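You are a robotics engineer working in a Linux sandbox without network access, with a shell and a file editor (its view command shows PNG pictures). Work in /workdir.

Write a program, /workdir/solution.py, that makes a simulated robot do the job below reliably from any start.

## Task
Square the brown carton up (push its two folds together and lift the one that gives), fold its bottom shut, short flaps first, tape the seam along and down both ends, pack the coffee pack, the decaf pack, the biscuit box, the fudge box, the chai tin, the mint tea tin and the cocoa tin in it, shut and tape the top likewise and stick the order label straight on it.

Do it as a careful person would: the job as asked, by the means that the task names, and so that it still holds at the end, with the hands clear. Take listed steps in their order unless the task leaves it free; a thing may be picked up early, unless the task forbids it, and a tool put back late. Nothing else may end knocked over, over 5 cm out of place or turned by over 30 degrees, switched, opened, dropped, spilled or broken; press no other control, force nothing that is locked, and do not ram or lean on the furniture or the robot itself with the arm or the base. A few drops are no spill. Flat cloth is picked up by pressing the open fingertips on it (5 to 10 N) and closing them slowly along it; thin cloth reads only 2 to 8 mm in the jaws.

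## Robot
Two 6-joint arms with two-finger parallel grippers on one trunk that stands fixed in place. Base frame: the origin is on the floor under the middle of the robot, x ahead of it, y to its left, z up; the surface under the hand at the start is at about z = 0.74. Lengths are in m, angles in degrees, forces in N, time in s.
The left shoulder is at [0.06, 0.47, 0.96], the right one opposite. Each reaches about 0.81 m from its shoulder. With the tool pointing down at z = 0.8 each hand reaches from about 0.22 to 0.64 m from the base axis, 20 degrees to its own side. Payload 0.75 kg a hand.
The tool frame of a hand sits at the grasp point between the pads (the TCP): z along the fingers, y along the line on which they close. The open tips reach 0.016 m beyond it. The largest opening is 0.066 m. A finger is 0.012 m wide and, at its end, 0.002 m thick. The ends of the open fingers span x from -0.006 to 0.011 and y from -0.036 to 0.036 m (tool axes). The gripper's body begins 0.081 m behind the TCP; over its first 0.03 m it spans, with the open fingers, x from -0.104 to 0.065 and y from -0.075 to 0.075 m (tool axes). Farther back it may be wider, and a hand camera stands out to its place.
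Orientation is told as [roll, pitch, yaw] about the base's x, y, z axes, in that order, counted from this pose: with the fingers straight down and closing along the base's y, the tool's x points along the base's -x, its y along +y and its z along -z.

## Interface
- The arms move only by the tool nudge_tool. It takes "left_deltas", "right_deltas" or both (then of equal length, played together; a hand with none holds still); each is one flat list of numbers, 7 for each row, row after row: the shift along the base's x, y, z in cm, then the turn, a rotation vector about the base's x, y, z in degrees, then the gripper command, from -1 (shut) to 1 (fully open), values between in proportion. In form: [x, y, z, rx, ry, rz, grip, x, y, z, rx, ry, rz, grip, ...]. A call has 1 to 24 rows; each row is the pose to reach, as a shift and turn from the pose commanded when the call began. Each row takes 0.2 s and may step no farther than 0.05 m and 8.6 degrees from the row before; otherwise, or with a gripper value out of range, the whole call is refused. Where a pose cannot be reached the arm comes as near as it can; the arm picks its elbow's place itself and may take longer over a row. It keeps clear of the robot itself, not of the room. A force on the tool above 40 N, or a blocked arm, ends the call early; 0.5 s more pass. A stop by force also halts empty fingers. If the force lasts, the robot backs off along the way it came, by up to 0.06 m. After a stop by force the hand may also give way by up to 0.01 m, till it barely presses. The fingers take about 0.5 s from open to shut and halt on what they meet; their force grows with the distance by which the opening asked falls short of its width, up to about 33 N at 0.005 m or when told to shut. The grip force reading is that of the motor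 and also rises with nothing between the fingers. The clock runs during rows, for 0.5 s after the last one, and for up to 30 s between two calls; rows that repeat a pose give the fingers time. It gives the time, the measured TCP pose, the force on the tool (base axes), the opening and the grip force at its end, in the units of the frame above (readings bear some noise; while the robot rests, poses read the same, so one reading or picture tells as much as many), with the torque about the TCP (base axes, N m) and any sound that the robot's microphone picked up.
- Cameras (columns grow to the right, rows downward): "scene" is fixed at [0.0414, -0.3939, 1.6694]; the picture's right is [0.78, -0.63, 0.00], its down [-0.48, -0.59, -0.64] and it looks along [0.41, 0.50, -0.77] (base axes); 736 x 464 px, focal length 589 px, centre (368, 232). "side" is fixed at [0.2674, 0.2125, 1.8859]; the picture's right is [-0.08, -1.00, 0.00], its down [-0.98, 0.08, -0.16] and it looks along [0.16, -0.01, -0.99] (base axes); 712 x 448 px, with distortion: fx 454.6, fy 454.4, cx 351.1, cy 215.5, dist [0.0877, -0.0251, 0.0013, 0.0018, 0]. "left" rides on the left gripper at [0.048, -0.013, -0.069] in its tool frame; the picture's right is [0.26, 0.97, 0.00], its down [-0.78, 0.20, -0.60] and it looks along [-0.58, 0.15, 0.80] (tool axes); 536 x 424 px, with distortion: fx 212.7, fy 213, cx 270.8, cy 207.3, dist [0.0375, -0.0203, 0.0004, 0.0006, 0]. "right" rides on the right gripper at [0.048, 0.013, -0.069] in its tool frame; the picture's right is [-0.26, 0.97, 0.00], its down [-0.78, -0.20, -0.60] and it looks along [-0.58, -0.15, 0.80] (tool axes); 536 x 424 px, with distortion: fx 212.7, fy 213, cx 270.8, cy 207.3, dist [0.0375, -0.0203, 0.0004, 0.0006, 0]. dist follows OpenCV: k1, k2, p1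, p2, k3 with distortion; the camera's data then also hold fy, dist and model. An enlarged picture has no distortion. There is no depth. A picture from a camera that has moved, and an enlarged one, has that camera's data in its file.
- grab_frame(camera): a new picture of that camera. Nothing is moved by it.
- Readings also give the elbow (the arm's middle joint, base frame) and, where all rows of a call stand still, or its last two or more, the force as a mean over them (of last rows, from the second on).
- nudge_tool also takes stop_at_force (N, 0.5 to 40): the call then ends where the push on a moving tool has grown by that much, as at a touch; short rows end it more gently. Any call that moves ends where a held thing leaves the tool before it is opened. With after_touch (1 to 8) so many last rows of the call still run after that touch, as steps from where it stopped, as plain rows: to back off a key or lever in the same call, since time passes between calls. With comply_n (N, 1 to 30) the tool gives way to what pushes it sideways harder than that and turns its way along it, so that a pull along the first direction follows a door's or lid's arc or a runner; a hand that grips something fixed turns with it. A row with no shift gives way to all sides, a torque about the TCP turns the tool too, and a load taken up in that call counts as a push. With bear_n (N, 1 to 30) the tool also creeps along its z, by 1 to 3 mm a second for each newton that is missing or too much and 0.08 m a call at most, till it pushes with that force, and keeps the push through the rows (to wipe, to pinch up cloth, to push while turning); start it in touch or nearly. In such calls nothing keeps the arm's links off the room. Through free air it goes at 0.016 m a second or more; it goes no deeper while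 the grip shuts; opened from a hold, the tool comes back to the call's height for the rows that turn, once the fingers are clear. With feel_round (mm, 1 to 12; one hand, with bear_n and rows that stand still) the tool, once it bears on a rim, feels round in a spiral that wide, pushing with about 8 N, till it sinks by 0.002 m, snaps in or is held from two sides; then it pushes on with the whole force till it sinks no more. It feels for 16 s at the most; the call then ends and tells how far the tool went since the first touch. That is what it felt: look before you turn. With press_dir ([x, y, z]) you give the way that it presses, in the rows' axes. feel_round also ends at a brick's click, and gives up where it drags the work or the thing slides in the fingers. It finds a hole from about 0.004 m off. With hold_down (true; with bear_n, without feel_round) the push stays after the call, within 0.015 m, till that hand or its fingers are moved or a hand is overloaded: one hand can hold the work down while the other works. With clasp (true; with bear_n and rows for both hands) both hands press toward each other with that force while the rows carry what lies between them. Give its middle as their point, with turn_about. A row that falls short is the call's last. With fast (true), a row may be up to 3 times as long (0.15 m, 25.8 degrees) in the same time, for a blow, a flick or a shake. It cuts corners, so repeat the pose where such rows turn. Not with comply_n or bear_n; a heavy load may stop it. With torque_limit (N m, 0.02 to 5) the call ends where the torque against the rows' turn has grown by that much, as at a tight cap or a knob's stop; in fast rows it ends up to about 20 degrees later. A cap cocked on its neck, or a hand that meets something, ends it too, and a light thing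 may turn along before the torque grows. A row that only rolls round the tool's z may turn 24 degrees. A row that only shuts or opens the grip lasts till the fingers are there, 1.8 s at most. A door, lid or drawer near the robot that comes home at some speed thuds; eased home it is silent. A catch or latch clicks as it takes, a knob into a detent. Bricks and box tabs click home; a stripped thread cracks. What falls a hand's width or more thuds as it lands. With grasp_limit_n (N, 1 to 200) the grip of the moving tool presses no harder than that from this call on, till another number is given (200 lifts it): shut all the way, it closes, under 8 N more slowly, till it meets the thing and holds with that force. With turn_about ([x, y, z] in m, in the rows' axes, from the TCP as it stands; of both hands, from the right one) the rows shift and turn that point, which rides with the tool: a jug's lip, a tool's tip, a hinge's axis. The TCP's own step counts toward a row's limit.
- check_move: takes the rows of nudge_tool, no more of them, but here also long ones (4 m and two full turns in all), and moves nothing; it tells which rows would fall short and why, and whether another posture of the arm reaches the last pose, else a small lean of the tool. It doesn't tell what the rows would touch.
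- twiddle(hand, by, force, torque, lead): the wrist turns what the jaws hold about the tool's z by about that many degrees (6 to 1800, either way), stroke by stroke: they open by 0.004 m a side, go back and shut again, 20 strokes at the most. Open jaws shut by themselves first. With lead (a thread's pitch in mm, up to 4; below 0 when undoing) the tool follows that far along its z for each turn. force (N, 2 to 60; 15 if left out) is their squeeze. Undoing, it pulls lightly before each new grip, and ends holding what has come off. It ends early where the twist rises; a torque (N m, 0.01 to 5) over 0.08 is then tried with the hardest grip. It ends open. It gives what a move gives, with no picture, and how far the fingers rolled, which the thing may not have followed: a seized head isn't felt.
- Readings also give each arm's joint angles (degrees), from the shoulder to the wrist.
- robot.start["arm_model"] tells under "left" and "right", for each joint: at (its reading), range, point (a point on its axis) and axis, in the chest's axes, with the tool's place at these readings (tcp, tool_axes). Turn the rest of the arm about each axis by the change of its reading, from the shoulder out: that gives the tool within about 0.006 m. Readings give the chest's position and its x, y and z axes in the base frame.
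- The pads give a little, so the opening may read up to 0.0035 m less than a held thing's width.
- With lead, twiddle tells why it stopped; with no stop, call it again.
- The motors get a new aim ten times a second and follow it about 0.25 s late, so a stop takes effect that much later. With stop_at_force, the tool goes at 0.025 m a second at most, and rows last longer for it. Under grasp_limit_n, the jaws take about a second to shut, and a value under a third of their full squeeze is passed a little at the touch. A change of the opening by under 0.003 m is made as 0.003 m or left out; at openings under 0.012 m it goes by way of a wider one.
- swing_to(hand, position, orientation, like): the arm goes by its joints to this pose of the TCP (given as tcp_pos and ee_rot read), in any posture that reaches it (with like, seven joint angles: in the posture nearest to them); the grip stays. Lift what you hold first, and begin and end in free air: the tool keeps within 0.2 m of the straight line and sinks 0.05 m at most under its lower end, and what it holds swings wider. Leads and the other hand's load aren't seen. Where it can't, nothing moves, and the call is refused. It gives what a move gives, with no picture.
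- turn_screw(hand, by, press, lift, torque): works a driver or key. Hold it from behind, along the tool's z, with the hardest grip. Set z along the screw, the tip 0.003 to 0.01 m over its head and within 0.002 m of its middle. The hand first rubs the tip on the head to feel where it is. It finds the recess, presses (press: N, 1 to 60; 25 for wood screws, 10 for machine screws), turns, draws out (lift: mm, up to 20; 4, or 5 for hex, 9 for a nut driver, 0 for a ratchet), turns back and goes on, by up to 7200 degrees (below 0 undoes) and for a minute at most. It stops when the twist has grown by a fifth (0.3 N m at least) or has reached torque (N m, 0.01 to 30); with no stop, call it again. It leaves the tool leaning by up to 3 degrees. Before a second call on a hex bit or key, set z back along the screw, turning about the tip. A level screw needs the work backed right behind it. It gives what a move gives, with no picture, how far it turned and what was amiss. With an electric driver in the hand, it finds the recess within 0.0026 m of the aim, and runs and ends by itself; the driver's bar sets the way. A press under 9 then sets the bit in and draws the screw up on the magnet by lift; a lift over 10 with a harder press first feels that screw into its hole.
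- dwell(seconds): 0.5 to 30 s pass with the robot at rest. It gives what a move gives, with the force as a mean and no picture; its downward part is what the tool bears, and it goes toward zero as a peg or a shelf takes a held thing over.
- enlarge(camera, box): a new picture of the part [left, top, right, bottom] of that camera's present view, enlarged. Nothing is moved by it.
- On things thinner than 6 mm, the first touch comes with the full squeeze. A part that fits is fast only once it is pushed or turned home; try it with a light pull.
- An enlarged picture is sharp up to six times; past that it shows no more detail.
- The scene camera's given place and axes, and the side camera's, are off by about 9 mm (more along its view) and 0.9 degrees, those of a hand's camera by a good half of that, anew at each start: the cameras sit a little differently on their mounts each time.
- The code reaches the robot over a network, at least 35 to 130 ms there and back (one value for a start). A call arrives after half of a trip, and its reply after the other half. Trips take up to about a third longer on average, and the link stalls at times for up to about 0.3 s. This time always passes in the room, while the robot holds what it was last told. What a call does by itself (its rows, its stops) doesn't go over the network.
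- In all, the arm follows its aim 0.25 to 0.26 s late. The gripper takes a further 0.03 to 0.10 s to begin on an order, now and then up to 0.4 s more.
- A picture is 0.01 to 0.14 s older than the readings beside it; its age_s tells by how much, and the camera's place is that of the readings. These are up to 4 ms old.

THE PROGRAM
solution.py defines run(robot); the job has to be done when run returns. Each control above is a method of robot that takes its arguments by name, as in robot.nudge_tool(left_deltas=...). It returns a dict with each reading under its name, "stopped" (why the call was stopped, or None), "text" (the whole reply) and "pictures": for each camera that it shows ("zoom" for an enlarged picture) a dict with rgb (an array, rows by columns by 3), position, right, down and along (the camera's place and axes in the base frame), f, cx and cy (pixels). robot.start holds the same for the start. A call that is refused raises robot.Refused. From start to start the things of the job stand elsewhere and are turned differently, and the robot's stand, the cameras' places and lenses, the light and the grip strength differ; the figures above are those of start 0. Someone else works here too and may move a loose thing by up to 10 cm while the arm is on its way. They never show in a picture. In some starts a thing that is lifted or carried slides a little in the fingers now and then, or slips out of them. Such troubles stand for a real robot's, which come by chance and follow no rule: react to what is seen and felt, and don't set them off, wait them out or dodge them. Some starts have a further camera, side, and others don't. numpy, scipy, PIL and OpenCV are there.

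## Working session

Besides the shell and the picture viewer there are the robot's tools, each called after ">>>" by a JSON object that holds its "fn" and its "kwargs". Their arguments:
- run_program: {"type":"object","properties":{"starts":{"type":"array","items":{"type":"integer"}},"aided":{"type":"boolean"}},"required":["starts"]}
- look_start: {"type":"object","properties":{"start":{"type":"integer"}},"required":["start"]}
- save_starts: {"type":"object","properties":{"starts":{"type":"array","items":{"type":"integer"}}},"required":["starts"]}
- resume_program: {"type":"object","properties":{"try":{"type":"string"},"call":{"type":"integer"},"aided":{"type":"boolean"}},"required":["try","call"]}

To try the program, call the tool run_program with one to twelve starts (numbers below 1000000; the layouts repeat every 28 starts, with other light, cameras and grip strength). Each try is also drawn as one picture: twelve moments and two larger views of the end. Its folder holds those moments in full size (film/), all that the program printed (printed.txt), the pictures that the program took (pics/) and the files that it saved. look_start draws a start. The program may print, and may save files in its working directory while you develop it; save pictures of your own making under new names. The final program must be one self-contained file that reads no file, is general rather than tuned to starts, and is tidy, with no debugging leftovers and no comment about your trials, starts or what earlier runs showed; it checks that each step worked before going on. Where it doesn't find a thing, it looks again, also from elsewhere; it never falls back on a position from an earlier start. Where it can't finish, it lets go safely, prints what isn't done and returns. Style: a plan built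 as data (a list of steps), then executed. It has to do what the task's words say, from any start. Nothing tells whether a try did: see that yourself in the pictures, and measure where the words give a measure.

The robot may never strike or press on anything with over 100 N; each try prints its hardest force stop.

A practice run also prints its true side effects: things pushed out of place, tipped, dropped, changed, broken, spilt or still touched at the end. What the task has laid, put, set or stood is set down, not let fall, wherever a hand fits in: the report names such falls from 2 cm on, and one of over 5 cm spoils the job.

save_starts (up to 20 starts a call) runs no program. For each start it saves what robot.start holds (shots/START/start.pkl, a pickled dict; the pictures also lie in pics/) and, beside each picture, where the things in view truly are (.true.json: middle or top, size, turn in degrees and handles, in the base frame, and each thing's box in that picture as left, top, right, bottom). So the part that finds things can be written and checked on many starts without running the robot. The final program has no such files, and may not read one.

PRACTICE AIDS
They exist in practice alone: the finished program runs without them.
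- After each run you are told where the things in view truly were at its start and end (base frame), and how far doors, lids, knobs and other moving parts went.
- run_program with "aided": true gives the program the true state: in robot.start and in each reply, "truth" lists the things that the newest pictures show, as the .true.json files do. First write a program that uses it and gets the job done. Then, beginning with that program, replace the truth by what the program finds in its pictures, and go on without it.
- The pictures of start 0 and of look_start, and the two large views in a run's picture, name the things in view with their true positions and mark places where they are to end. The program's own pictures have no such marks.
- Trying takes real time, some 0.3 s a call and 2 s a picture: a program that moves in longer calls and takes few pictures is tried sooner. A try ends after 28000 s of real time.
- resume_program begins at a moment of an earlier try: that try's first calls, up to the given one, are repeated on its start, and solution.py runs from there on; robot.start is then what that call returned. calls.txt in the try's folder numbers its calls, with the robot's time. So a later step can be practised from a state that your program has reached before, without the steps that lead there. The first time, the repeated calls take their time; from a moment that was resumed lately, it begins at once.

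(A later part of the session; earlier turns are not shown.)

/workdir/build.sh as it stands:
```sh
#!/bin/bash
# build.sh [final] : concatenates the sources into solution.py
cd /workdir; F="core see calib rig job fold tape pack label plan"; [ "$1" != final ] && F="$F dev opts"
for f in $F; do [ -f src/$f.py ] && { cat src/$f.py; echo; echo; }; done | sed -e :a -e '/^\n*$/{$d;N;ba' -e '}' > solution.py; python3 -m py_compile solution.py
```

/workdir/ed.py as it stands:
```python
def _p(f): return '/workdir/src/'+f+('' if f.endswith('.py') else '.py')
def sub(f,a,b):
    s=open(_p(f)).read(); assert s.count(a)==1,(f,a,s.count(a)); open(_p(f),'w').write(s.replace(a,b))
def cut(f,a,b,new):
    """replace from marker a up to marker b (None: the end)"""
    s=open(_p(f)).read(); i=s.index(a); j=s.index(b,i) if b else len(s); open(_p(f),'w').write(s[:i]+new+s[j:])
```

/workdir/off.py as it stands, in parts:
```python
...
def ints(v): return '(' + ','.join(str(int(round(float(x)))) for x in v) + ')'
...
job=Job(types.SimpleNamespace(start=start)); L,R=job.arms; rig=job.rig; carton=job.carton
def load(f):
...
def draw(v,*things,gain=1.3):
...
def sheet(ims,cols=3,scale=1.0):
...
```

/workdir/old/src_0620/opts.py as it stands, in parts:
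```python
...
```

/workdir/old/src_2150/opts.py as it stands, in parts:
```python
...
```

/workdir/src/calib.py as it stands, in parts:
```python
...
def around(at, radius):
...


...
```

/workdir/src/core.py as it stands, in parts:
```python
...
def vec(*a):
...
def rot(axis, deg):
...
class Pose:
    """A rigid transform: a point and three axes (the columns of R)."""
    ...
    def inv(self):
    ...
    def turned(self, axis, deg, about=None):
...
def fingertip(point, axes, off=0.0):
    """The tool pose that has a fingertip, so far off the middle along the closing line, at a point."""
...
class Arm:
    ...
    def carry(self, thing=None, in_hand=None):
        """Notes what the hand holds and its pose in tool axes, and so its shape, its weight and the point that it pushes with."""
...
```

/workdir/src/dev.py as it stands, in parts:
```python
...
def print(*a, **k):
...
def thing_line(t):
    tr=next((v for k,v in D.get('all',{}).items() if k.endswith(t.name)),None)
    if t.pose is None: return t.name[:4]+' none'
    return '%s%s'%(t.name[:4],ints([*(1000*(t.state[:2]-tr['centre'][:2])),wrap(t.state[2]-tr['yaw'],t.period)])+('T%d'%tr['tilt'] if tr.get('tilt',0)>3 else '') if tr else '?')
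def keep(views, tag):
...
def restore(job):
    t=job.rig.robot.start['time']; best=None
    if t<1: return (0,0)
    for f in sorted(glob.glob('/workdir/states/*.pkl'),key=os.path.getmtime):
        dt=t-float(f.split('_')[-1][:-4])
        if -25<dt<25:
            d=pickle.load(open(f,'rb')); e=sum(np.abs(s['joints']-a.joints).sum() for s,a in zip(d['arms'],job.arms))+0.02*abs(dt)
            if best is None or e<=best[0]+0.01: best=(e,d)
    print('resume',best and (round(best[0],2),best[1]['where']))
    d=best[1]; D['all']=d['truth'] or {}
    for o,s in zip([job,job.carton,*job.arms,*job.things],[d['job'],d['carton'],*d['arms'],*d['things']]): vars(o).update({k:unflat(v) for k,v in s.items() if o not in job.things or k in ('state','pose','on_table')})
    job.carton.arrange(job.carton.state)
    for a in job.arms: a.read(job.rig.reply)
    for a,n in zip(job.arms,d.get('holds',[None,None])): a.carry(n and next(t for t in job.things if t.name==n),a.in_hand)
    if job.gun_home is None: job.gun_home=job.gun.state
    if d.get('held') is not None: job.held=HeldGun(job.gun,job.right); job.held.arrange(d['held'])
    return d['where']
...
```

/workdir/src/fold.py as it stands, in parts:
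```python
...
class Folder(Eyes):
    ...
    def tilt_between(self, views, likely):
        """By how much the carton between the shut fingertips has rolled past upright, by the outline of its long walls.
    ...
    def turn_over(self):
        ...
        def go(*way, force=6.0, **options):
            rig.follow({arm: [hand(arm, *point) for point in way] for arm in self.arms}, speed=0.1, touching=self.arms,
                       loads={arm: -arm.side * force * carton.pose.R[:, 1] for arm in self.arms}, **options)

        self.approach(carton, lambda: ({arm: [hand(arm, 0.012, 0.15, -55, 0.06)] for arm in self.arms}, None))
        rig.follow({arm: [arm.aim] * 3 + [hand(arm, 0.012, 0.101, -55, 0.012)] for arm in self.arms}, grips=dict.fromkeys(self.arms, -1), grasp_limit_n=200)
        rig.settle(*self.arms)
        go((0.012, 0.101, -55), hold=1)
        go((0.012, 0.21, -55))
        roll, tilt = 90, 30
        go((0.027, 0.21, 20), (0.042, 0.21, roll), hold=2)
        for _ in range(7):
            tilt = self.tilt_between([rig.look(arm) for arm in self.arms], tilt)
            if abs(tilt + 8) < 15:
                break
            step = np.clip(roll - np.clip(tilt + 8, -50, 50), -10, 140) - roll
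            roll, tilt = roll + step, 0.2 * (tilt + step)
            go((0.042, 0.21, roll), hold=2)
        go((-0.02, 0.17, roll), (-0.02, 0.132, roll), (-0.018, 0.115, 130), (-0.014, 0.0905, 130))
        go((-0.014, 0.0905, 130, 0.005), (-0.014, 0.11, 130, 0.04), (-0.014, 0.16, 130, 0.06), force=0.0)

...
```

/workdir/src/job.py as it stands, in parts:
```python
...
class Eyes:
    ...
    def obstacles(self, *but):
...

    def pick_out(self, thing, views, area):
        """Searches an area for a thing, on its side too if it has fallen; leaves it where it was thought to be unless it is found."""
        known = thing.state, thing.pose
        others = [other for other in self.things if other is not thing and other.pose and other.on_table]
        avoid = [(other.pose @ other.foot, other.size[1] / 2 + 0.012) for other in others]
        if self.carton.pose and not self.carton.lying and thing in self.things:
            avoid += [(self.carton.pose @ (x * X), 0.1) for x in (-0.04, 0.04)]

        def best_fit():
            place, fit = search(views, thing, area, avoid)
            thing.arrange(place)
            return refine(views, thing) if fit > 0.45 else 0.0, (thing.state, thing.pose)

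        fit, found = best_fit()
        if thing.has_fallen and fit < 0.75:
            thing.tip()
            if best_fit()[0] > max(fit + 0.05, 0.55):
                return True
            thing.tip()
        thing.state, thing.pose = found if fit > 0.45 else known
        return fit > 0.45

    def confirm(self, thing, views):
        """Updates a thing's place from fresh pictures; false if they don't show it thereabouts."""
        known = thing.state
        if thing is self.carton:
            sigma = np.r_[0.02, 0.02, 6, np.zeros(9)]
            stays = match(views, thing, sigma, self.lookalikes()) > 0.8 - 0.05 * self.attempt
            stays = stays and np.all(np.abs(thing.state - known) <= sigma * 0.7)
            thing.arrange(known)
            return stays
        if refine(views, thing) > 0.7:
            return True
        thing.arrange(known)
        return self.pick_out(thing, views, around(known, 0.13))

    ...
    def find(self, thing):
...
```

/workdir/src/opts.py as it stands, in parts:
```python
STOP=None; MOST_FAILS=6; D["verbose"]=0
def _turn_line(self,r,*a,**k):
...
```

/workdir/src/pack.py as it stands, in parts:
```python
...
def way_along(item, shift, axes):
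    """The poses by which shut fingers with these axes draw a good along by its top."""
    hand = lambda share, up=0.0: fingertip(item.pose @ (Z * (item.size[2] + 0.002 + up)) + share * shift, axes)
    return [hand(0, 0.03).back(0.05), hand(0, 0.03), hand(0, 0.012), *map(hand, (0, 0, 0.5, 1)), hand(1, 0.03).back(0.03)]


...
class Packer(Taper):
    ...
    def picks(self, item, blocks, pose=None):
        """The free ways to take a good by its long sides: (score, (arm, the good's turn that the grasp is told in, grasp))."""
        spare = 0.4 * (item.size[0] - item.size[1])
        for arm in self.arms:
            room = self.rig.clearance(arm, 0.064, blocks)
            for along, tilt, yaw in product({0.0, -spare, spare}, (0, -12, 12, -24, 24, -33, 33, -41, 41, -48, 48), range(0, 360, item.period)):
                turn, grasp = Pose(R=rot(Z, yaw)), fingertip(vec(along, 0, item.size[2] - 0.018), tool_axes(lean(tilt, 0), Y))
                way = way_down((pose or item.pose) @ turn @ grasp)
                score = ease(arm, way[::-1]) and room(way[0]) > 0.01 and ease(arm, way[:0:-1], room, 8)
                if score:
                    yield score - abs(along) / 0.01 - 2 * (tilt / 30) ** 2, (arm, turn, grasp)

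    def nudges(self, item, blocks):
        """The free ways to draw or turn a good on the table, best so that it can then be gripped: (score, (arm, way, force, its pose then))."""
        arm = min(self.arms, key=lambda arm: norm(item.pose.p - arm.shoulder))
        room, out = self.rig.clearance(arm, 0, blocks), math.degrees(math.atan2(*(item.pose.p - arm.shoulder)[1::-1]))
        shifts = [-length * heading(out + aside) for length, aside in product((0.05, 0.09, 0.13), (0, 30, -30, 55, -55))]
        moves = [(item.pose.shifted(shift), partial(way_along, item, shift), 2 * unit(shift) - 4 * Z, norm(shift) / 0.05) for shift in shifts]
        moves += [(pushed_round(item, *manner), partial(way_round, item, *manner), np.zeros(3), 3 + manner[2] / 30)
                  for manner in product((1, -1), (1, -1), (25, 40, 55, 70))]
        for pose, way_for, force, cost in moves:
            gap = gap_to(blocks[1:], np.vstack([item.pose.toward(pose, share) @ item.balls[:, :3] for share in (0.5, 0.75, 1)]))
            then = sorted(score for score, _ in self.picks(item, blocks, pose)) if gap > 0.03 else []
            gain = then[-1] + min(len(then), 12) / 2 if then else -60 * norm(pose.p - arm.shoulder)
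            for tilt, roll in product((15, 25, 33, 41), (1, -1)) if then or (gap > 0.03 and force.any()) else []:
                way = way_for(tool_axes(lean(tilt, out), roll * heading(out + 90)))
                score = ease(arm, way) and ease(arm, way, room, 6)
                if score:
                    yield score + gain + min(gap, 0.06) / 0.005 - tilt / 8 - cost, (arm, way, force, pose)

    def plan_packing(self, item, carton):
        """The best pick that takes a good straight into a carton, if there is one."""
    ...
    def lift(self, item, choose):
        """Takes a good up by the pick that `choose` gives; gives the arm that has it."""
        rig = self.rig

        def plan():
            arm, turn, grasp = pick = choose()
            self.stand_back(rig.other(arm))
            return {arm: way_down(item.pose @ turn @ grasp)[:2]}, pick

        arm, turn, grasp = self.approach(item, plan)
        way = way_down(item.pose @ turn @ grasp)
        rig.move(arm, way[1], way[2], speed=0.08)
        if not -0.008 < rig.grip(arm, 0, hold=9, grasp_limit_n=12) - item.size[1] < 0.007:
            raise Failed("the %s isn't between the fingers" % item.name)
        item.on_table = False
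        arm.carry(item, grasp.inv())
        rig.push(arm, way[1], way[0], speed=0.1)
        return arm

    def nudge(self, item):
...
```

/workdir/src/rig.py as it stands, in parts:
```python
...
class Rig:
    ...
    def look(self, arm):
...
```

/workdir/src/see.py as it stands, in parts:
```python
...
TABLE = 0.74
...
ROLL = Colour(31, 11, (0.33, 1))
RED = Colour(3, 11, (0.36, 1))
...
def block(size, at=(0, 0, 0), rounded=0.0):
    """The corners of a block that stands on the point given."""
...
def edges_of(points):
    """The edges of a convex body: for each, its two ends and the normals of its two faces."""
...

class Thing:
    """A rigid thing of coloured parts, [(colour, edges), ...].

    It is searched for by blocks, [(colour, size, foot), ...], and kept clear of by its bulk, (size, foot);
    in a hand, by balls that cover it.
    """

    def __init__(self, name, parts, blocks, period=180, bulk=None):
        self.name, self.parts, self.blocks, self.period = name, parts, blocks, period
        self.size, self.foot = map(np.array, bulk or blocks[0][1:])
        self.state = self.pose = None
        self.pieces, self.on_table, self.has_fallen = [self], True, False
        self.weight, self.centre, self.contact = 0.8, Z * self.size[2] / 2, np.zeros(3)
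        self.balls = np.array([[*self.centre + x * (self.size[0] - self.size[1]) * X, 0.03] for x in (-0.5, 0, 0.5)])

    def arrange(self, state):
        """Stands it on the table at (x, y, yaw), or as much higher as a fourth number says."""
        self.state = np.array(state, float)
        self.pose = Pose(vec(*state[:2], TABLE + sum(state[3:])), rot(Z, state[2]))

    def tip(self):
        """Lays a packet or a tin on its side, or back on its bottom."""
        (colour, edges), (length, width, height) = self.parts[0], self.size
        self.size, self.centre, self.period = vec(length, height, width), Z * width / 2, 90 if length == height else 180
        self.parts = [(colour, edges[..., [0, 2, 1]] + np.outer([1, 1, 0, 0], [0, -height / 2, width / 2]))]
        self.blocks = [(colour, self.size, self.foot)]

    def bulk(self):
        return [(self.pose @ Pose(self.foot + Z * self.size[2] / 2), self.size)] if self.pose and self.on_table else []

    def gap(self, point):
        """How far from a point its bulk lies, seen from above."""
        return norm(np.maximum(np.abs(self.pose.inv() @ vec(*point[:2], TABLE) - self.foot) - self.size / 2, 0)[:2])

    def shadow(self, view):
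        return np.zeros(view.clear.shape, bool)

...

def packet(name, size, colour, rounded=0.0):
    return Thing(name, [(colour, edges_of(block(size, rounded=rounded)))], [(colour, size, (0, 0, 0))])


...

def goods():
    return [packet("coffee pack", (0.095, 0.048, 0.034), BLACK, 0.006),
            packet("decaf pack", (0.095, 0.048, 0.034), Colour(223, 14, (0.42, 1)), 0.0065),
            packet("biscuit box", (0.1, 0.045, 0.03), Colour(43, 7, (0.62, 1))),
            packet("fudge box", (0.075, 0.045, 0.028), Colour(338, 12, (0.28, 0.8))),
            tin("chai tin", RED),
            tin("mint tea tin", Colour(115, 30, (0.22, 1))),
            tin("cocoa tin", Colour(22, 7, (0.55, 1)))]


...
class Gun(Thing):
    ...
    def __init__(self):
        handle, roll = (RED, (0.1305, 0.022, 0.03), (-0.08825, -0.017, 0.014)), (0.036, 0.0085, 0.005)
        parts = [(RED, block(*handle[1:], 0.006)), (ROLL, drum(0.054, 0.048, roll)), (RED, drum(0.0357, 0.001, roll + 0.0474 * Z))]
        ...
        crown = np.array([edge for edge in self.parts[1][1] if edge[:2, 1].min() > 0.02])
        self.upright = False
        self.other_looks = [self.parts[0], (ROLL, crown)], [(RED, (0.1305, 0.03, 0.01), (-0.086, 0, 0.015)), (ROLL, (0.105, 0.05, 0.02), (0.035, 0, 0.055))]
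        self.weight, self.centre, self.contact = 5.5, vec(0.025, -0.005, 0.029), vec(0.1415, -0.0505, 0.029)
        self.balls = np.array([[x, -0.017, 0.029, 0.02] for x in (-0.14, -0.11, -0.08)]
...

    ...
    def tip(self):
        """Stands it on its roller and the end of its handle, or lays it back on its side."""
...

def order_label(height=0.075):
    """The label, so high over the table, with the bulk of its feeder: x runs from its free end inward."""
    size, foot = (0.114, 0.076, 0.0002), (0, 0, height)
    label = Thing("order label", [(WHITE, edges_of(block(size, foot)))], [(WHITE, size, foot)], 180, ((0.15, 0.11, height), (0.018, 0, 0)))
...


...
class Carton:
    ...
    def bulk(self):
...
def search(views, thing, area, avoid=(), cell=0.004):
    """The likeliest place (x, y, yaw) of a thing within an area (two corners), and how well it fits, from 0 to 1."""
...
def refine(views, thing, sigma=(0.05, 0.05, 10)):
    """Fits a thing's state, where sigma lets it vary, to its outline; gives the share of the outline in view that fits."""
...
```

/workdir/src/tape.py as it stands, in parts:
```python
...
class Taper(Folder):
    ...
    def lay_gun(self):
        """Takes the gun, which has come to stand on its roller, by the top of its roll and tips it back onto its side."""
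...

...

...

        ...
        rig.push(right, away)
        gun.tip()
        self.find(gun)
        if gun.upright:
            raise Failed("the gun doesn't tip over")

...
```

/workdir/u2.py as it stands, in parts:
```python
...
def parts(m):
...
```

```bash
cd /workdir; cp -r src old/src_0840; cat > /tmp/e.py <<'E'
from ed import *
cut('fold','        roll, tilt = 90, 30\n','        go((-0.02, 0.17, roll)','''        roll, likely = 90, 30
        go((0.027, 0.21, 20), (0.042, 0.21, roll), hold=2)
        for _ in range(7):
            tilt = self.tilt_between([rig.look(arm) for arm in self.arms], likely)
            if abs(tilt + 8) < 15:
                break
            step = np.clip(roll - np.clip(tilt + 8, -50, 50), -10, 140) - roll
            roll, likely = roll + step, 0.2 * (tilt + step)  # it tends to swing back by itself
            go((0.042, 0.21, roll), hold=2)
''')
cut('see','class Thing:','    def bulk(self):','''class Thing:
    """A rigid thing of coloured parts, [(colour, edges), ...].

    It is searched for by blocks, [(colour, size, foot), ...], and kept clear of by its bulk, (size, foot);
    in a hand, by balls that cover it. Once it has fallen it may rest in another stance.
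    """

    def __init__(self, name, parts, blocks, period=180, bulk=None):
        self.name, self.parts, self.blocks, self.period = name, parts, blocks, period
        self.size, self.foot = map(np.array, bulk or blocks[0][1:])
        self.state = self.pose = None
        self.pieces, self.on_table, self.has_fallen = [self], True, False
        self.stances, self.stance, self.raised = {"flat": {}}, "flat", Pose()
        self.weight, self.centre, self.contact = 0.8, Z * self.size[2] / 2, np.zeros(3)
        self.balls = np.array([[*self.centre + x * (self.size[0] - self.size[1]) * X, 0.03] for x in (-0.5, 0, 0.5)])

    def arrange(self, state):
        """Stands it on the table at (x, y, yaw), or as much higher as a fourth number says."""
        self.state = np.array(state, float)
        self.pose = Pose(vec(*state[:2], TABLE + sum(state[3:])), rot(Z, state[2])) @ self.raised

    def add_stance(self, name, **changes):
        self.stances["flat"].update({key: getattr(self, key) for key in changes})
        self.stances[name] = changes

    def rest(self, stance):
        vars(self).update({**self.stances["flat"], **self.stances[stance], "stance": stance})

''')
cut('see','def packet(name','def goods():','''def good(name, colour, shape, size):
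    (length, width, height), edges = size, edges_of(shape)
    item = Thing(name, [(colour, edges)], [(colour, size, (0, 0, 0))], 90 if length == width else 180)
    item.add_stance("on its side", parts=[(colour, edges[..., [0, 2, 1]] + np.outer([1, 1, 0, 0], [0, -height / 2, width / 2]))], period=180,
                    blocks=[(colour, (length, height, width), (0, 0, 0))], size=vec(length, height, width), centre=Z * width / 2)
    if length > width:
        item.add_stance("on end", blocks=[(colour, (height, width, length), (0, 0, 0))], raised=Pose((-height / 2, 0, length / 2), rot(Y, 90)))
    return item


def packet(name, size, colour, rounded=0.0):
    return good(name, colour, block(size, rounded=rounded), size)


def tin(name, colour):
    return good(name, colour, np.vstack([block((0.0454, 0.0454, 0.001)), block((0.0474, 0.0474, 0.0001), (0, 0, 0.0357))]), (0.048, 0.048, 0.036))


''')
cut('see','        self.upright = False\n','        self.weight, self.centre, self.contact = 5.5','''        self.add_stance("on its roller", parts=[self.parts[0], (ROLL, crown)], raised=Pose((0, 0.029, 0.0457), rot(Y, -6.7) @ rot(X, 90)),
                        blocks=[(RED, (0.1305, 0.03, 0.01), (-0.086, 0, 0.015)), (ROLL, (0.105, 0.05, 0.02), (0.035, 0, 0.055))])
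''')
cut('see','''
    def arrange(self, state):
        super().arrange(state)
        if self.upright:''','''

def order_label''','')
sub('tape','''        gun.tip()
        self.find(gun)
        if gun.upright:''','''        gun.rest("flat")
        self.find(gun)
        if gun.stance != "flat":''')
sub('tape','''        if gun.upright:
            self.lay_gun()''','''        if gun.stance != "flat":
            self.lay_gun()''')
cut('job','    def pick_out(self','    def confirm(self','''    def pick_out(self, thing, views, area):
        """Searches an area for a thing, in all its stances if it has fallen; leaves it as it was thought to be unless it is found."""
        known = thing.stance, thing.state, thing.pose
        others = [other for other in self.things if other is not thing and other.pose and other.on_table]
        avoid = [(other.pose @ other.foot, other.size[1] / 2 + 0.012) for other in others]
        if self.carton.pose and not self.carton.lying and thing in self.things:
            avoid += [(self.carton.pose @ (x * X), 0.1) for x in (-0.04, 0.04)]

        def best_fit(stance):
            thing.rest(stance)
            place, fit = search(views, thing, area, avoid)
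            thing.arrange(place)
            return refine(views, thing) if fit > 0.45 else 0.0, (stance, thing.state, thing.pose)

        fit, found = best_fit(thing.stance)
        for stance in [stance for stance in thing.stances if stance != known[0] and thing.has_fallen and fit < 0.75]:
            other_fit, other = best_fit(stance)
            if other_fit > max(fit + 0.05, 0.55):
                fit, found = other_fit, other
        stance, thing.state, thing.pose = found if fit > 0.45 else known
        thing.rest(stance)
        return fit > 0.45

''')
sub('pack','''        spare = 0.4 * (item.size[0] - item.size[1])
''','''        spare = 0.4 * (item.size[0] - item.size[1])
        faces = [Pose(), Pose().turned(X, 180, item.centre)] if item.stance == "on end" else [Pose()]
        turns = [face @ Pose(R=rot(Z, yaw)) for face in faces for yaw in range(0, 360, item.period)]
''')
sub('pack','''            for along, tilt, yaw in product({0.0, -spare, spare}, (0, -12, 12, -24, 24, -33, 33, -41, 41, -48, 48), range(0, 360, item.period)):
                turn, grasp = Pose(R=rot(Z, yaw)), fingertip(''','''            for along, tilt, turn in product({0.0, -spare, spare}, (0, -12, 12, -24, 24, -33, 33, -41, 41, -48, 48), turns):
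                grasp = fingertip(''')
sub('pack','''item.pose @ (Z * (item.size[2] + 0.002 + up)) + share * shift, axes)''','''vec(*item.state[:2], TABLE + item.blocks[0][1][2] + 0.002 + up) + share * shift, axes)''')
sub('pack','''                  for manner in product((1, -1), (1, -1), (25, 40, 55, 70))]''','''                  for manner in product((1, -1), (1, -1), (25, 40, 55, 70)) if item.stance != "on end"]''')
sub('pack','''        item.on_table = False
        arm.carry(item, grasp.inv())
''','''        item.on_table = False
        if item.stance == "on end":
            item.rest("flat")
        arm.carry(item, grasp.inv())
''')
sub('dev',"if o not in job.things or k in ('state','pose','on_table')})","if o not in job.things or k in ('state','pose','on_table','has_fallen','stance')})\n    for t in job.things: t.rest(t.stance)")
sub('dev',"return '%s%s'%(t.name[:4],ints(","return '%s%s'%(t.name[:4]+('' if t.stance=='flat' else '['+t.stance+']'),ints(")
E
./py /tmp/e.py; grep -n "upright\|\.tip()" src/*.py; sed -n '/^class Gun/,/^def order_label/p' src/see.py; cat > /tmp/a.py <<'E'
from off import *
t=job.goods['fudge box']
ims=[]
for f in sorted(glob.glob('runs/210_start113/v06*_pick.pkl'))[:12]:
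    t.rest('flat'); V,d=load(f); t.has_fallen=True
    for g in job.goods.values(): g.on_table=g is t or g.name in('chai tin','mint tea tin','cocoa tin')
    tr=[v for k,v in d['truth'].items() if k.endswith('fudge box')][0]
    r=job.pick_out(t,V,around(tr['centre'],0.13)); q=refine(V,t)
    print(f[-14:],r,t.stance,t.state.round(3),'q%.2f'%q,tr['centre'],tr['yaw']); ims.append(draw(V[0],t))
sheet(ims,4,0.75)
t0=time.time()
P=list(job.picks(t,job.obstacles(t))); print(len(P),[ (round(s,1),a.name,ints(100*g.R[:,2])) for s,(a,tu,g) in P][:10],time.time()-t0)
print(job.plan_packing(t,carton)); N=list(job.nudges(t,job.obstacles(t))); print(len(N),time.time()-t0)
E
./py /tmp/a.py
```

```text
src/fold.py:224:        """Brings the carton onto the work spot at a yaw, by an upright long flap."""
src/fold.py:329:        """By how much the carton between the shut fingertips has rolled past upright, by the outline of its long walls.
src/fold.py:348:        It slips round them by chance, so they look how it hangs and roll it upright; lower down, the table keeps it so.
src/pack.py:254:        upright = (low @ arm.in_hand).R[:, 2]
src/pack.py:255:        self.set_down(arm, low, 0.066 if upright[2] < 0.99 else item.size[1] + 0.008)
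src/pack.py:257:        rig.push(arm, low.shifted(0.022 * upright), way[1], way[0], speed=0.12)
src/tape.py:23:        """The tool pose that has the gun upright over the seam, nose down by a pitch, with its roller at x, z."""
class Gun(Thing):
    """The tape gun, about the middle of its outline as it lies on its side: x runs from the handle to the roller."""

    def __init__(self):
        handle, roll = (RED, (0.1305, 0.022, 0.03), (-0.08825, -0.017, 0.014)), (0.036, 0.0085, 0.005)
        parts = [(RED, block(*handle[1:], 0.006)), (ROLL, drum(0.054, 0.048, roll)), (RED, drum(0.0357, 0.001, roll + 0.0474 * Z))]
        super().__init__("tape gun", [(colour, edges_of(shape)) for colour, shape in parts],
                         [handle, (RED, (0.06, 0.06, 0.002), (*roll[:2], 0.052))], 360, ((0.307, 0.125, 0.058), (0, 0, 0)))
        crown = np.array([edge for edge in self.parts[1][1] if edge[:2, 1].min() > 0.02])
        self.add_stance("on its roller", parts=[self.parts[0], (ROLL, crown)], raised=Pose((0, 0.029, 0.0457), rot(Y, -6.7) @ rot(X, 90)),
                        blocks=[(RED, (0.1305, 0.03, 0.01), (-0.086, 0, 0.015)), (ROLL, (0.105, 0.05, 0.02), (0.035, 0, 0.055))])
        self.weight, self.centre, self.contact = 5.5, vec(0.025, -0.005, 0.029), vec(0.1415, -0.0505, 0.029)
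        self.balls = np.array([[x, -0.017, 0.029, 0.02] for x in (-0.14, -0.11, -0.08)]
                              + [[0.036, 0.0085, 0.029, 0.06], [0.095, -0.025, 0.029, 0.035], [0.138, -0.044, 0.029, 0.032]])


def order_label(height=0.075):
v0625_pick.pkl True on end [  0.653   0.426 -81.398] q0.89 [0.654, 0.424, 0.777] -172.0
v0627_pick.pkl True on end [  0.654   0.427 -81.374] q0.86 [0.654, 0.424, 0.777] -172.0
v0642_pick.pkl True on end [  0.653   0.425 -81.619] q0.90 [0.654, 0.424, 0.777] -172.0
v0645_pick.pkl True on end [  0.653   0.425 -80.445] q0.90 [0.654, 0.424, 0.777] -172.0
v0648_pick.pkl True on end [  0.653   0.425 -81.702] q0.91 [0.654, 0.424, 0.777] -172.0
v0650_pick.pkl True on end [  0.654   0.425 -81.215] q0.93 [0.654, 0.424, 0.777] -172.0
v0653_pick.pkl True on end [  0.654   0.426 -79.171] q0.81 [0.655, 0.424, 0.777] -79.0
v0656_pick.pkl True on end [  0.654   0.426 -78.34 ] q0.89 [0.655, 0.424, 0.777] -79.0
v0661_pick.pkl True on end [  0.654   0.426 -78.73 ] q0.90 [0.655, 0.424, 0.777] -79.0
v0664_pick.pkl True on end [  0.654   0.425 -79.584] q0.92 [0.655, 0.424, 0.777] -79.0
v0667_pick.pkl True on end [  0.654   0.426 -79.506] q0.88 [0.655, 0.424, 0.777] 102.0
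v0672_pick.pkl True on end [  0.652   0.425 -77.685] q0.90 [0.655, 0.424, 0.777] 102.0
18 [(np.float64(1.4), 'left', '(-54,0,-84)'), (np.float64(0.9), 'left', '(54,0,-84)'), (np.float64(3.1), 'left', '(-66,0,-75)'), (np.float64(2.6), 'left', '(66,0,-75)'), (2.9, 'left', '(-74,0,-67)'), (2.9, 'left', '(74,0,-67)'), (np.float64(-1.4), 'left', '(-54,0,-84)'), (np.float64(1.2), 'left', '(54,0,-84)'), (np.float64(0.4), 'left', '(-66,0,-75)'), (np.float64(2.8), 'left', '(66,0,-75)')] 0.05947518348693848
None
44 1.2869834899902344
```

View /workdir/v/a.png

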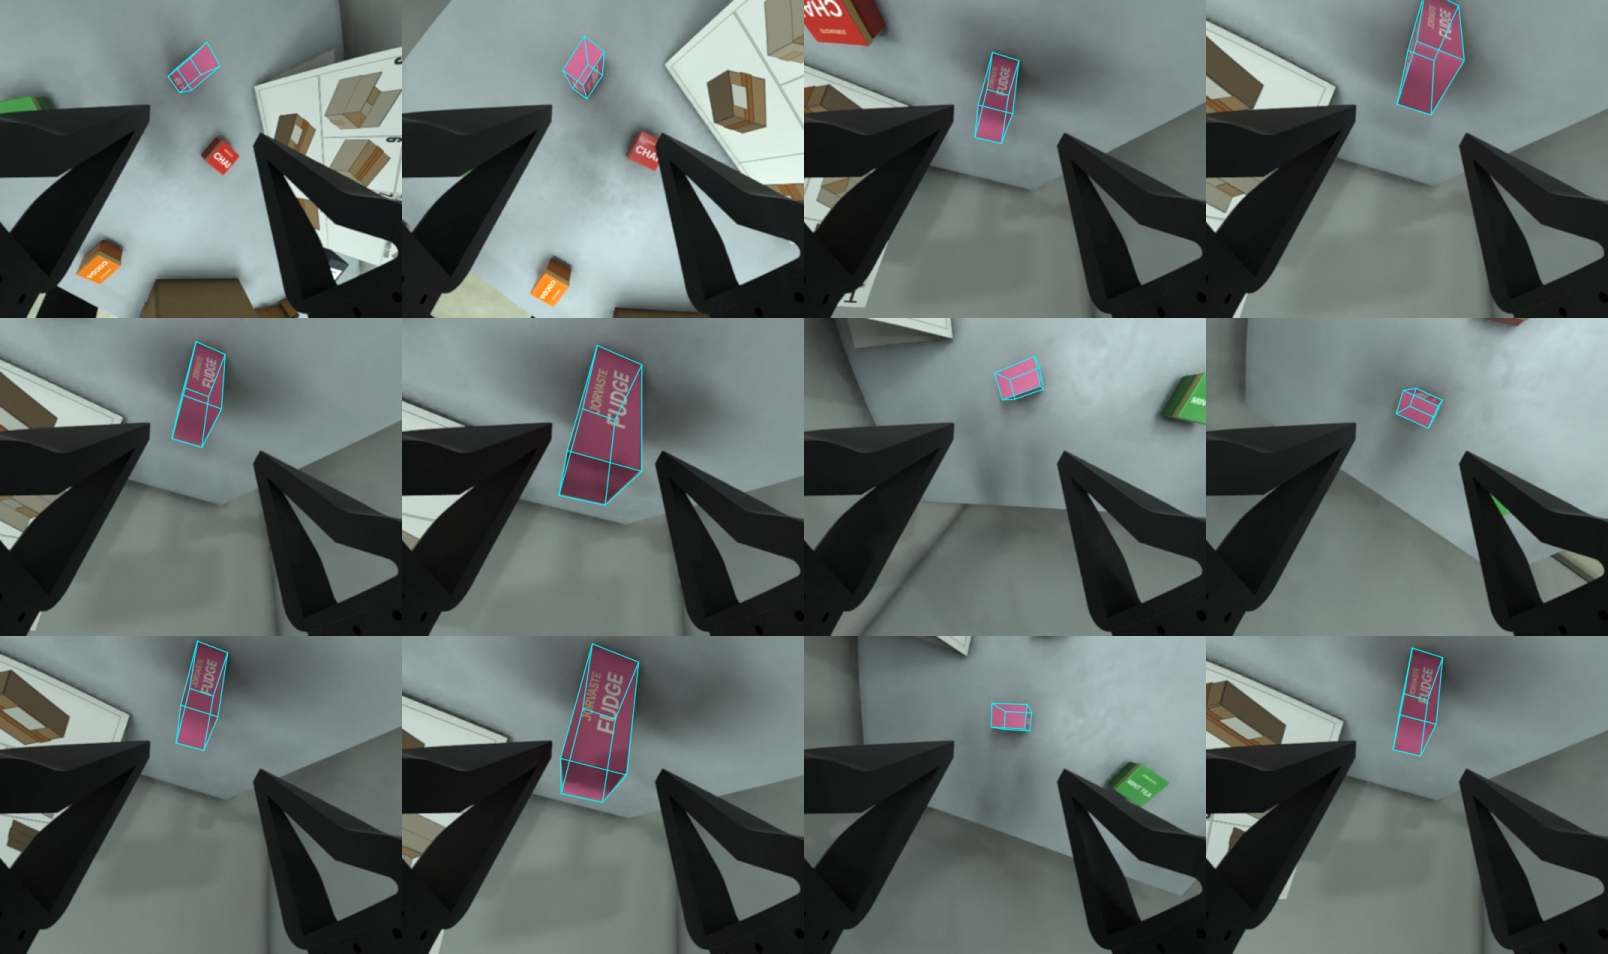

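```bash
cd /workdir; cp opts_full.py src/opts.py; sed -i 's/^STOP=None/STOP=(12,0)/' src/opts.py; ./build.sh; for p in "113 584.9" "113 604.3" "113 635.1" "117 334.1" "112 836.8"; do set -- $p; echo $p; awk -v t=$2 '$2>=t-1.0 && $2<=t+0.6' runs/210_start$1/calls.txt; done; ls states | wc -l
```

```text
113 584.9
363 584.9 s nudge_tool
364 585.0 s grab_frame
365 585.1 s grab_frame
113 604.3
376 604.3 s nudge_tool
377 604.4 s grab_frame
378 604.5 s enlarge
113 635.1
397 635.1 s nudge_tool
398 635.2 s grab_frame
399 635.3 s grab_frame
117 334.1
197 334.1 s nudge_tool
198 334.2 s grab_frame
112 836.8
579 836.8 s nudge_tool
580 836.8 s grab_frame
581 836.9 s grab_frame
3591
```

>>> {"fn": "resume_program", "kwargs": {"try": "210_start113", "call": 397, "aided": true}}

```text
start 113: the program ran to its end; ended at 714 s after 54 calls; force stops 0; side effects: none; picture: runs/211_start113/film.png
truly, at the start (base frame, m): brown carton middle [0.408, 0.033, 0.742], turned -78.0 degrees; coffee pack middle [0.328, 0.335, 0.757], turned 0.0 degrees; brown carton inside top [0.365, 0.023, 0.828], turned -78.0 degrees; decaf pack middle [0.347, 0.465, 0.757], turned 122.0 degrees; biscuit box middle [0.499, 0.283, 0.755], turned 96.0 degrees; fudge box middle [0.666, 0.375, 0.754], turned 103.0 degrees; chai tin middle [0.64, 0.279, 0.758], turned -71.0 degrees; mint tea tin middle [0.449, 0.468, 0.758], turned 162.0 degrees; cocoa tin middle [0.361, 0.208, 0.758], turned -166.0 degrees; order label middle [0.73, -0.256, 0.815], turned -62.0 degrees; brown carton left bottom flap middle [0.313, 0.048, 0.749], turned to 0.0 degrees (shut 90.0, open 0.0); brown carton front bottom flap middle [0.316, 0.013, 0.742], turned to 0.0 degrees (shut 90.0, open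 0.0); brown carton left wall middle [0.401, 0.067, 0.749], turned to 2.0 degrees (shut 90.0, open 0.0); brown carton back bottom flap middle [0.352, -0.153, 0.752], turned to 0.0 degrees (shut 90.0, open 0.0); brown carton back wall middle [0.443, -0.133, 0.752], turned to 178.0 degrees (shut 90.0, open 0.0); brown carton right bottom flap middle [0.363, -0.186, 0.745], turned to -0.0 degrees (shut 90.0, open 0.0)
truly, at the end (base frame, m): brown carton middle [0.452, -0.002, 0.792], turned -53.0 degrees; coffee pack middle [0.4, 0.011, 0.764], turned -53.0 degrees; brown carton inside top [0.383, -0.054, 0.748], turned -53.0 degrees; decaf pack middle [0.46, -0.071, 0.764], turned 126.0 degrees; biscuit box middle [0.309, -0.055, 0.762], turned 126.0 degrees; fudge box middle [0.376, -0.141, 0.761], turned 122.0 degrees; chai tin middle [0.64, 0.279, 0.758], turned -71.0 degrees; mint tea tin middle [0.449, 0.468, 0.758], turned 162.0 degrees; cocoa tin middle [0.361, 0.234, 0.758], turned -171.0 degrees; order label middle [0.73, -0.256, 0.815], turned -62.0 degrees; brown carton front top flap middle [0.452, -0.002, 0.886], turned to 1.1 degrees (shut 90.0, open 0.0); brown carton left top flap middle [0.312, 0.041, 0.882], turned to 0.2 degrees (shut 90.0, open 0.0); brown carton back top flap middle [0.317, -0.11, 0.886], turned to 0.6 degrees (shut 90.0, open 0.0); brown carton right top flap middle [0.457, -0.154, 0.882], turned to -0.2 degrees (shut 90.0, open 0.0); brown carton left wall middle [0.312, 0.042, 0.792], turned to 87.7 degrees (shut 90.0, open 0.0); brown carton back wall middle [0.317, -0.111, 0.792], turned to 92.3 degrees (shut 90.0, open 0.0)
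truly, parts that move: brown carton left bottom flap turns from 90 (shut) to 0 (open) degrees: 0 at the start, 0 to 153 on the way, 90 at the end; brown carton front bottom flap turns from 90 (shut) to 0 (open) degrees: 0 at the start, 0 to 90.3 on the way, 90.2 at the end; brown carton left wall turns from 90 (shut) to 0 (open) degrees: 2 at the start, 2 to 135 on the way, 87.7 at the end; brown carton back bottom flap turns from 90 (shut) to 0 (open) degrees: 0 at the start, -0.4 to 90.3 on the way, 90.2 at the end; brown carton back wall turns from 90 (shut) to 0 (open) degrees: 178 at the start, 45 to 178 on the way, 92.3 at the end; brown carton right bottom flap turns from 90 (shut) to 0 (open) degrees: -0 at the start, -0 to 152.1 on the way, 90 at the end; brown carton back top flap turns from 90 (shut) to 0 (open) degrees: 0 at the start, -0.5 to 0.6 on the way, 0.6 at the end; brown carton front top flap turns from 90 (shut) to 0 (open) degrees: 0 at the start, 0 to 1.9 on the way, 1.1 at the end
```

```bash
cd /workdir; cat $(ls -dt runs/*/ | head -1)/log.txt | cut -c1-200
```

```text
resume (np.float64(0.0), (11, 3))
STEP 11.3 pack fudge box t=635.1
   pick_out True q0.90 fudg[on end](-1,1,-90)T90
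   confirm True q0.90 fudg[on end](-1,1,-90)T90
   confirm True q0.90 fudg[on end](-1,1,-90)T90
   confirm True q0.91 fudg[on end](-2,3,89)T90
   confirm True q0.88 fudg[on end](-2,3,86)T90
   confirm True q0.88 fudg[on end](-3,3,85)T90
   lifted fudge box t=657 left g(26,0,19) z(-74,0,-67) o44.1
   spare place fudge box (615,425,120)
   set down t=671.2 | l p(604,448,760) e(2,1,1) r0.6 F(2,0,0) o65.9
   confirm True q0.91 fudg(-41,7,-68)T90
   confirm True q0.89 fudg(-41,7,-68)T90
   confirm True q0.89 fudg(-41,8,-69)T90
   lifted fudge box t=690 left g(-16,0,26) z(41,0,-91) o43.7
   lowered fudg aside(0,0,0) t=703.4 | l p(375,-119,790) e(0,-3,7) r1.0 F(0,0,3) o43.7
   set down t=705.8 | l p(374,-117,782) e(-1,-1,-1) r0.4 F(-4,6,2) o65.5
   inside True fit 0.73 at(63,-57,-82) yaw -4 tilt 180
STEP 12.0 stop t=713.5
```

```bash
cd /workdir; cp opts_full.py src/opts.py; ./build.sh
```

```text
(no output)
```

>>> {"fn": "run_program", "kwargs": {"starts": [112,116,117,125,126,127,128,129,130,131,132,133], "aided": true}}

```text
start 112: the program ran to its end; ended at 1048 s after 731 calls; force stops 0; side effects: none; picture: runs/212_start112/film.png
truly, at the start (base frame, m): brown carton middle [0.45, 0.115, 0.742], turned -90.0 degrees; coffee pack middle [0.34, 0.4, 0.757], turned 113.0 degrees; brown carton inside top [0.405, 0.115, 0.828], turned -90.0 degrees; decaf pack middle [0.501, 0.296, 0.757], turned -92.0 degrees; biscuit box middle [0.618, 0.315, 0.755], turned -50.0 degrees; fudge box middle [0.638, 0.139, 0.754], turned 56.0 degrees; chai tin middle [0.518, 0.513, 0.758], turned -165.0 degrees; mint tea tin middle [0.341, 0.506, 0.758], turned -32.0 degrees; cocoa tin middle [0.457, 0.405, 0.758], turned -176.0 degrees; order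 label middle [0.695, -0.27, 0.815], turned -90.0 degrees; brown carton back bottom flap middle [0.356, -0.055, 0.752], turned to 0.0 degrees (shut 90.0, open 0.0); brown carton right bottom flap middle [0.36, -0.09, 0.745], turned to -0.0 degrees (shut 90.0, open 0.0); brown carton front bottom flap middle [0.356, 0.115, 0.742], turned to 0.0 degrees (shut 90.0, open 0.0); brown carton back wall middle [0.45, -0.055, 0.752], turned to 178.0 degrees (shut 90.0, open 0.0); brown carton left bottom flap middle [0.36, 0.15, 0.749], turned to 0.0 degrees (shut 90.0, open 0.0); brown carton right wall middle [0.45, -0.09, 0.745], turned to 2.0 degrees (shut 90.0, open 0.0)
truly, at the end (base frame, m): brown carton middle [0.432, 0.028, 0.792], turned -21.0 degrees; coffee pack middle [0.377, 0.02, 0.764], turned 161.0 degrees; decaf pack middle [0.484, -0.02, 0.764], turned -21.0 degrees; biscuit box middle [0.335, -0.092, 0.762], turned -23.0 degrees; fudge box middle [0.433, -0.133, 0.761], turned -21.0 degrees; chai tin middle [0.463, -0.081, 0.765], turned 68.0 degrees; mint tea tin middle [0.407, -0.057, 0.761], turned -22.0 degrees; cocoa tin middle [0.355, -0.036, 0.765], turned 158.0 degrees; order label middle [0.388, -0.092, 0.845], turned -111.0 degrees; brown carton back top flap middle [0.387, -0.095, 0.843], turned to 90.2 degrees (shut 90.0, open 0.0); brown carton front top flap middle [0.416, -0.012, 0.843], turned to 90.2 degrees (shut 90.0, open 0.0); red tape gun middle [0.462, -0.328, 0.769], turned 10.0 degrees; brown carton left top flap middle [0.328, -0.024, 0.839], turned to 90.0 degrees (shut 90.0, open 0.0); brown carton right top flap middle [0.474, -0.083, 0.839], turned to 90.0 degrees (shut 90.0, open 0.0); brown carton back wall middle [0.371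, -0.135, 0.792], turned to 91.0 degrees (shut 90.0, open 0.0); brown carton left wall middle [0.288, -0.009, 0.792], turned to 89.0 degrees (shut 90.0, open 0.0)
truly, parts that move: brown carton back bottom flap turns from 90 (shut) to 0 (open) degrees: 0 at the start, -0.3 to 90.5 on the way, 90 at the end; brown carton right bottom flap turns from 90 (shut) to 0 (open) degrees: -0 at the start, -0 to 153 on the way, 89.7 at the end; brown carton front bottom flap turns from 90 (shut) to 0 (open) degrees: 0 at the start, 0 to 90.4 on the way, 90 at the end; brown carton back wall turns from 90 (shut) to 0 (open) degrees: 178 at the start, 45 to 178 on the way, 91 at the end; brown carton left bottom flap turns from 90 (shut) to 0 (open) degrees: 0 at the start, 0 to 154.6 on the way, 89.7 at the end; brown carton right wall turns from 90 (shut) to 0 (open) degrees: 2 at the start, 2 to 135 on the way, 89 at the end; brown carton back top flap turns from 90 (shut) to 0 (open) degrees: 0 at the start, -0.5 to 90.3 on the way, 90.2 at the end; brown carton right top flap turns from 90 (shut) to 0 (open) degrees: -0 at the start, -0 to 129.5 on the way, 90 at the end

start 116: the program ran to its end; ended at 1182 s after 774 calls; force stops 0; side effects: none; picture: runs/212_start116/film.png
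truly, at the start (base frame, m): brown carton middle [0.4, -0.085, 0.742], turned -90.0 degrees; coffee pack middle [0.304, 0.172, 0.757], turned -114.0 degrees; brown carton inside top [0.355, -0.085, 0.828], turned -90.0 degrees; decaf pack middle [0.42, 0.333, 0.757], turned 74.0 degrees; biscuit box middle [0.461, 0.151, 0.755], turned 24.0 degrees; fudge box middle [0.603, -0.041, 0.754], turned -148.0 degrees; chai tin middle [0.575, 0.096, 0.758], turned 164.0 degrees; mint tea tin middle [0.5, 0.245, 0.758], turned 106.0 degrees; cocoa tin middle [0.618, 0.211, 0.758], turned 14.0 degrees; order label middle [0.645, -0.47, 0.815], turned -90.0 degrees; brown carton left bottom flap middle [0.31, -0.05, 0.749], turned to 0.0 degrees (shut 90.0, open 0.0); brown carton front bottom flap middle [0.306, -0.085, 0.742], turned to 0.0 degrees (shut 90.0, open 0.0); brown carton left wall middle [0.4, -0.05, 0.749], turned to 2.0 degrees (shut 90.0, open 0.0); brown carton back bottom flap middle [0.306, -0.255, 0.752], turned to 0.0 degrees (shut 90.0, open 0.0); brown carton left top flap middle [0.49, -0.05, 0.749], turned to 0.0 degrees (shut 90.0, open 0.0); brown carton back wall middle [0.4, -0.255, 0.752], turned to 178.0 degrees (shut 90.0, open 0.0)
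truly, at the end (base frame, m): brown carton middle [0.421, 0.028, 0.792], turned -22.0 degrees; coffee pack middle [0.366, 0.022, 0.764], turned 159.0 degrees; brown carton inside top [0.389, -0.052, 0.748], turned -22.0 degrees; decaf pack middle [0.469, -0.02, 0.764], turned -23.0 degrees; biscuit box middle [0.328, -0.095, 0.762], turned -22.0 degrees; fudge box middle [0.417, -0.131, 0.761], turned -23.0 degrees; chai tin middle [0.449, -0.078, 0.765], turned 156.0 degrees; mint tea tin middle [0.392, -0.057, 0.761], turned 67.0 degrees; cocoa tin middle [0.345, -0.036, 0.765], turned 156.0 degrees; order label middle [0.375, -0.093, 0.845], turned -113.0 degrees; brown carton back top flap middle [0.377, -0.094, 0.843], turned to 90.2 degrees (shut 90.0, open 0.0); brown carton front top flap middle [0.405, -0.012, 0.843], turned to 90.2 degrees (shut 90.0, open 0.0); brown carton right top flap middle [0.463, -0.084, 0.839], turned to 90.0 degrees (shut 90.0, open 0.0); brown carton left top flap middle [0.319, -0.022, 0.839], turned to 90.0 degrees (shut 90.0, open 0.0); brown carton back wall middle [0.361, -0.134, 0.792], turned to 91.8 degrees (shut 90.0, open 0.0); brown carton left wall middle [0.278, -0.007, 0.792], turned to 88.2 degrees (shut 90.0, open 0.0)
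truly, parts that move: brown carton left bottom flap turns from 90 (shut) to 0 (open) degrees: 0 at the start, 0 to 154.2 on the way, 89.7 at the end; brown carton front bottom flap turns from 90 (shut) to 0 (open) degrees: 0 at the start, 0 to 90.4 on the way, 90 at the end; brown carton left wall turns from 90 (shut) to 0 (open) degrees: 2 at the start, 2 to 135 on the way, 88.2 at the end; brown carton back bottom flap turns from 90 (shut) to 0 (open) degrees: 0 at the start, -2.7 to 90.4 on the way, 90 at the end; brown carton left top flap turns from 90 (shut) to 0 (open) degrees: 0 at the start, 0 to 129.5 on the way, 90 at the end; brown carton back wall turns from 90 (shut) to 0 (open) degrees: 178 at the start, 45 to 178 on the way, 91.8 at the end; brown carton front top flap turns from 90 (shut) to 0 (open) degrees: 0 at the start, 0 to 90.3 on the way, 90.2 at the end; brown carton back top flap turns from 90 (shut) to 0 (open) degrees: 0 at the start, -1.5 to 90.3 on the way, 90.2 at the end

start 117: the program ran to its end; ended at 1142 s after 763 calls; force stops 0; side effects: none; picture: runs/212_start117/film.png
truly, at the start (base frame, m): brown carton middle [0.404, 0.02, 0.742], turned -68.0 degrees; coffee pack middle [0.341, 0.291, 0.757], turned -17.0 degrees; brown carton inside top [0.363, 0.004, 0.828], turned -68.0 degrees; decaf pack middle [0.584, 0.496, 0.757], turned 74.0 degrees; biscuit box middle [0.338, 0.536, 0.755], turned -69.0 degrees; fudge box middle [0.477, 0.248, 0.754], turned 46.0 degrees; chai tin middle [0.311, 0.382, 0.758], turned -159.0 degrees; mint tea tin middle [0.62, 0.116, 0.758], turned -107.0 degrees; cocoa tin middle [0.423, 0.417, 0.758], turned -43.0 degrees; order label middle [0.686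, -0.288, 0.815], turned -70.0 degrees; brown carton left bottom flap middle [0.308, 0.019, 0.749], turned to 0.0 degrees (shut 90.0, open 0.0); brown carton front bottom flap middle [0.317, -0.015, 0.742], turned to 0.0 degrees (shut 90.0, open 0.0); brown carton left wall middle [0.391, 0.053, 0.749], turned to 2.0 degrees (shut 90.0, open 0.0); brown carton back bottom flap middle [0.381, -0.172, 0.752], turned to 0.0 degrees (shut 90.0, open 0.0); brown carton left top flap middle [0.474, 0.087, 0.749], turned to 0.0 degrees (shut 90.0, open 0.0); brown carton back wall middle [0.468, -0.137, 0.752], turned to 178.0 degrees (shut 90.0, open 0.0)
truly, at the end (base frame, m): brown carton middle [0.424, 0.029, 0.792], turned -22.0 degrees; coffee pack middle [0.373, 0.02, 0.764], turned -20.0 degrees; brown carton inside top [0.391, -0.051, 0.748], turned -22.0 degrees; decaf pack middle [0.48, -0.021, 0.764], turned -22.0 degrees; biscuit box middle [0.327, -0.093, 0.762], turned -22.0 degrees; fudge box middle [0.426, -0.132, 0.761], turned -22.0 degrees; chai tin middle [0.459, -0.081, 0.765], turned 68.0 degrees; mint tea tin middle [0.398, -0.058, 0.761], turned -112.0 degrees; cocoa tin middle [0.344, -0.033, 0.765], turned -22.0 degrees; order label middle [0.381, -0.093, 0.845], turned -114.0 degrees; brown carton back top flap middle [0.381, -0.094, 0.843], turned to 90.2 degrees (shut 90.0, open 0.0); brown carton front top flap middle [0.408, -0.011, 0.843], turned to 90.2 degrees (shut 90.0, open 0.0); brown carton left top flap middle [0.322, -0.022, 0.839], turned to 90.0 degrees (shut 90.0, open 0.0); brown carton back wall middle [0.365, -0.134, 0.792], turned to 92.0 degrees (shut 90.0, open 0.0); brown carton right top flap middle [0.467, -0.083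, 0.839], turned to 90.0 degrees (shut 90.0, open 0.0); red tape gun middle [0.415, -0.38, 0.769], turned 6.0 degrees
truly, parts that move: brown carton left bottom flap turns from 90 (shut) to 0 (open) degrees: 0 at the start, 0 to 153.8 on the way, 89.7 at the end; brown carton front bottom flap turns from 90 (shut) to 0 (open) degrees: 0 at the start, 0 to 90.4 on the way, 90 at the end; brown carton left wall turns from 90 (shut) to 0 (open) degrees: 2 at the start, 2 to 135 on the way, 88 at the end; brown carton back bottom flap turns from 90 (shut) to 0 (open) degrees: 0 at the start, -0.3 to 90.4 on the way, 90 at the end; brown carton left top flap turns from 90 (shut) to 0 (open) degrees: 0 at the start, 0 to 129.5 on the way, 90 at the end; brown carton back wall turns from 90 (shut) to 0 (open) degrees: 178 at the start, 45 to 178 on the way, 92 at the end; brown carton front top flap turns from 90 (shut) to 0 (open) degrees: 0 at the start, 0 to 90.3 on the way, 90.2 at the end; brown carton back top flap turns from 90 (shut) to 0 (open) degrees: 0 at the start, -1.6 to 90.3 on the way, 90.2 at the end

start 125: the program ran to its end; ended at 1078 s after 744 calls; force stops 0; side effects: none; picture: runs/212_start125/film.png
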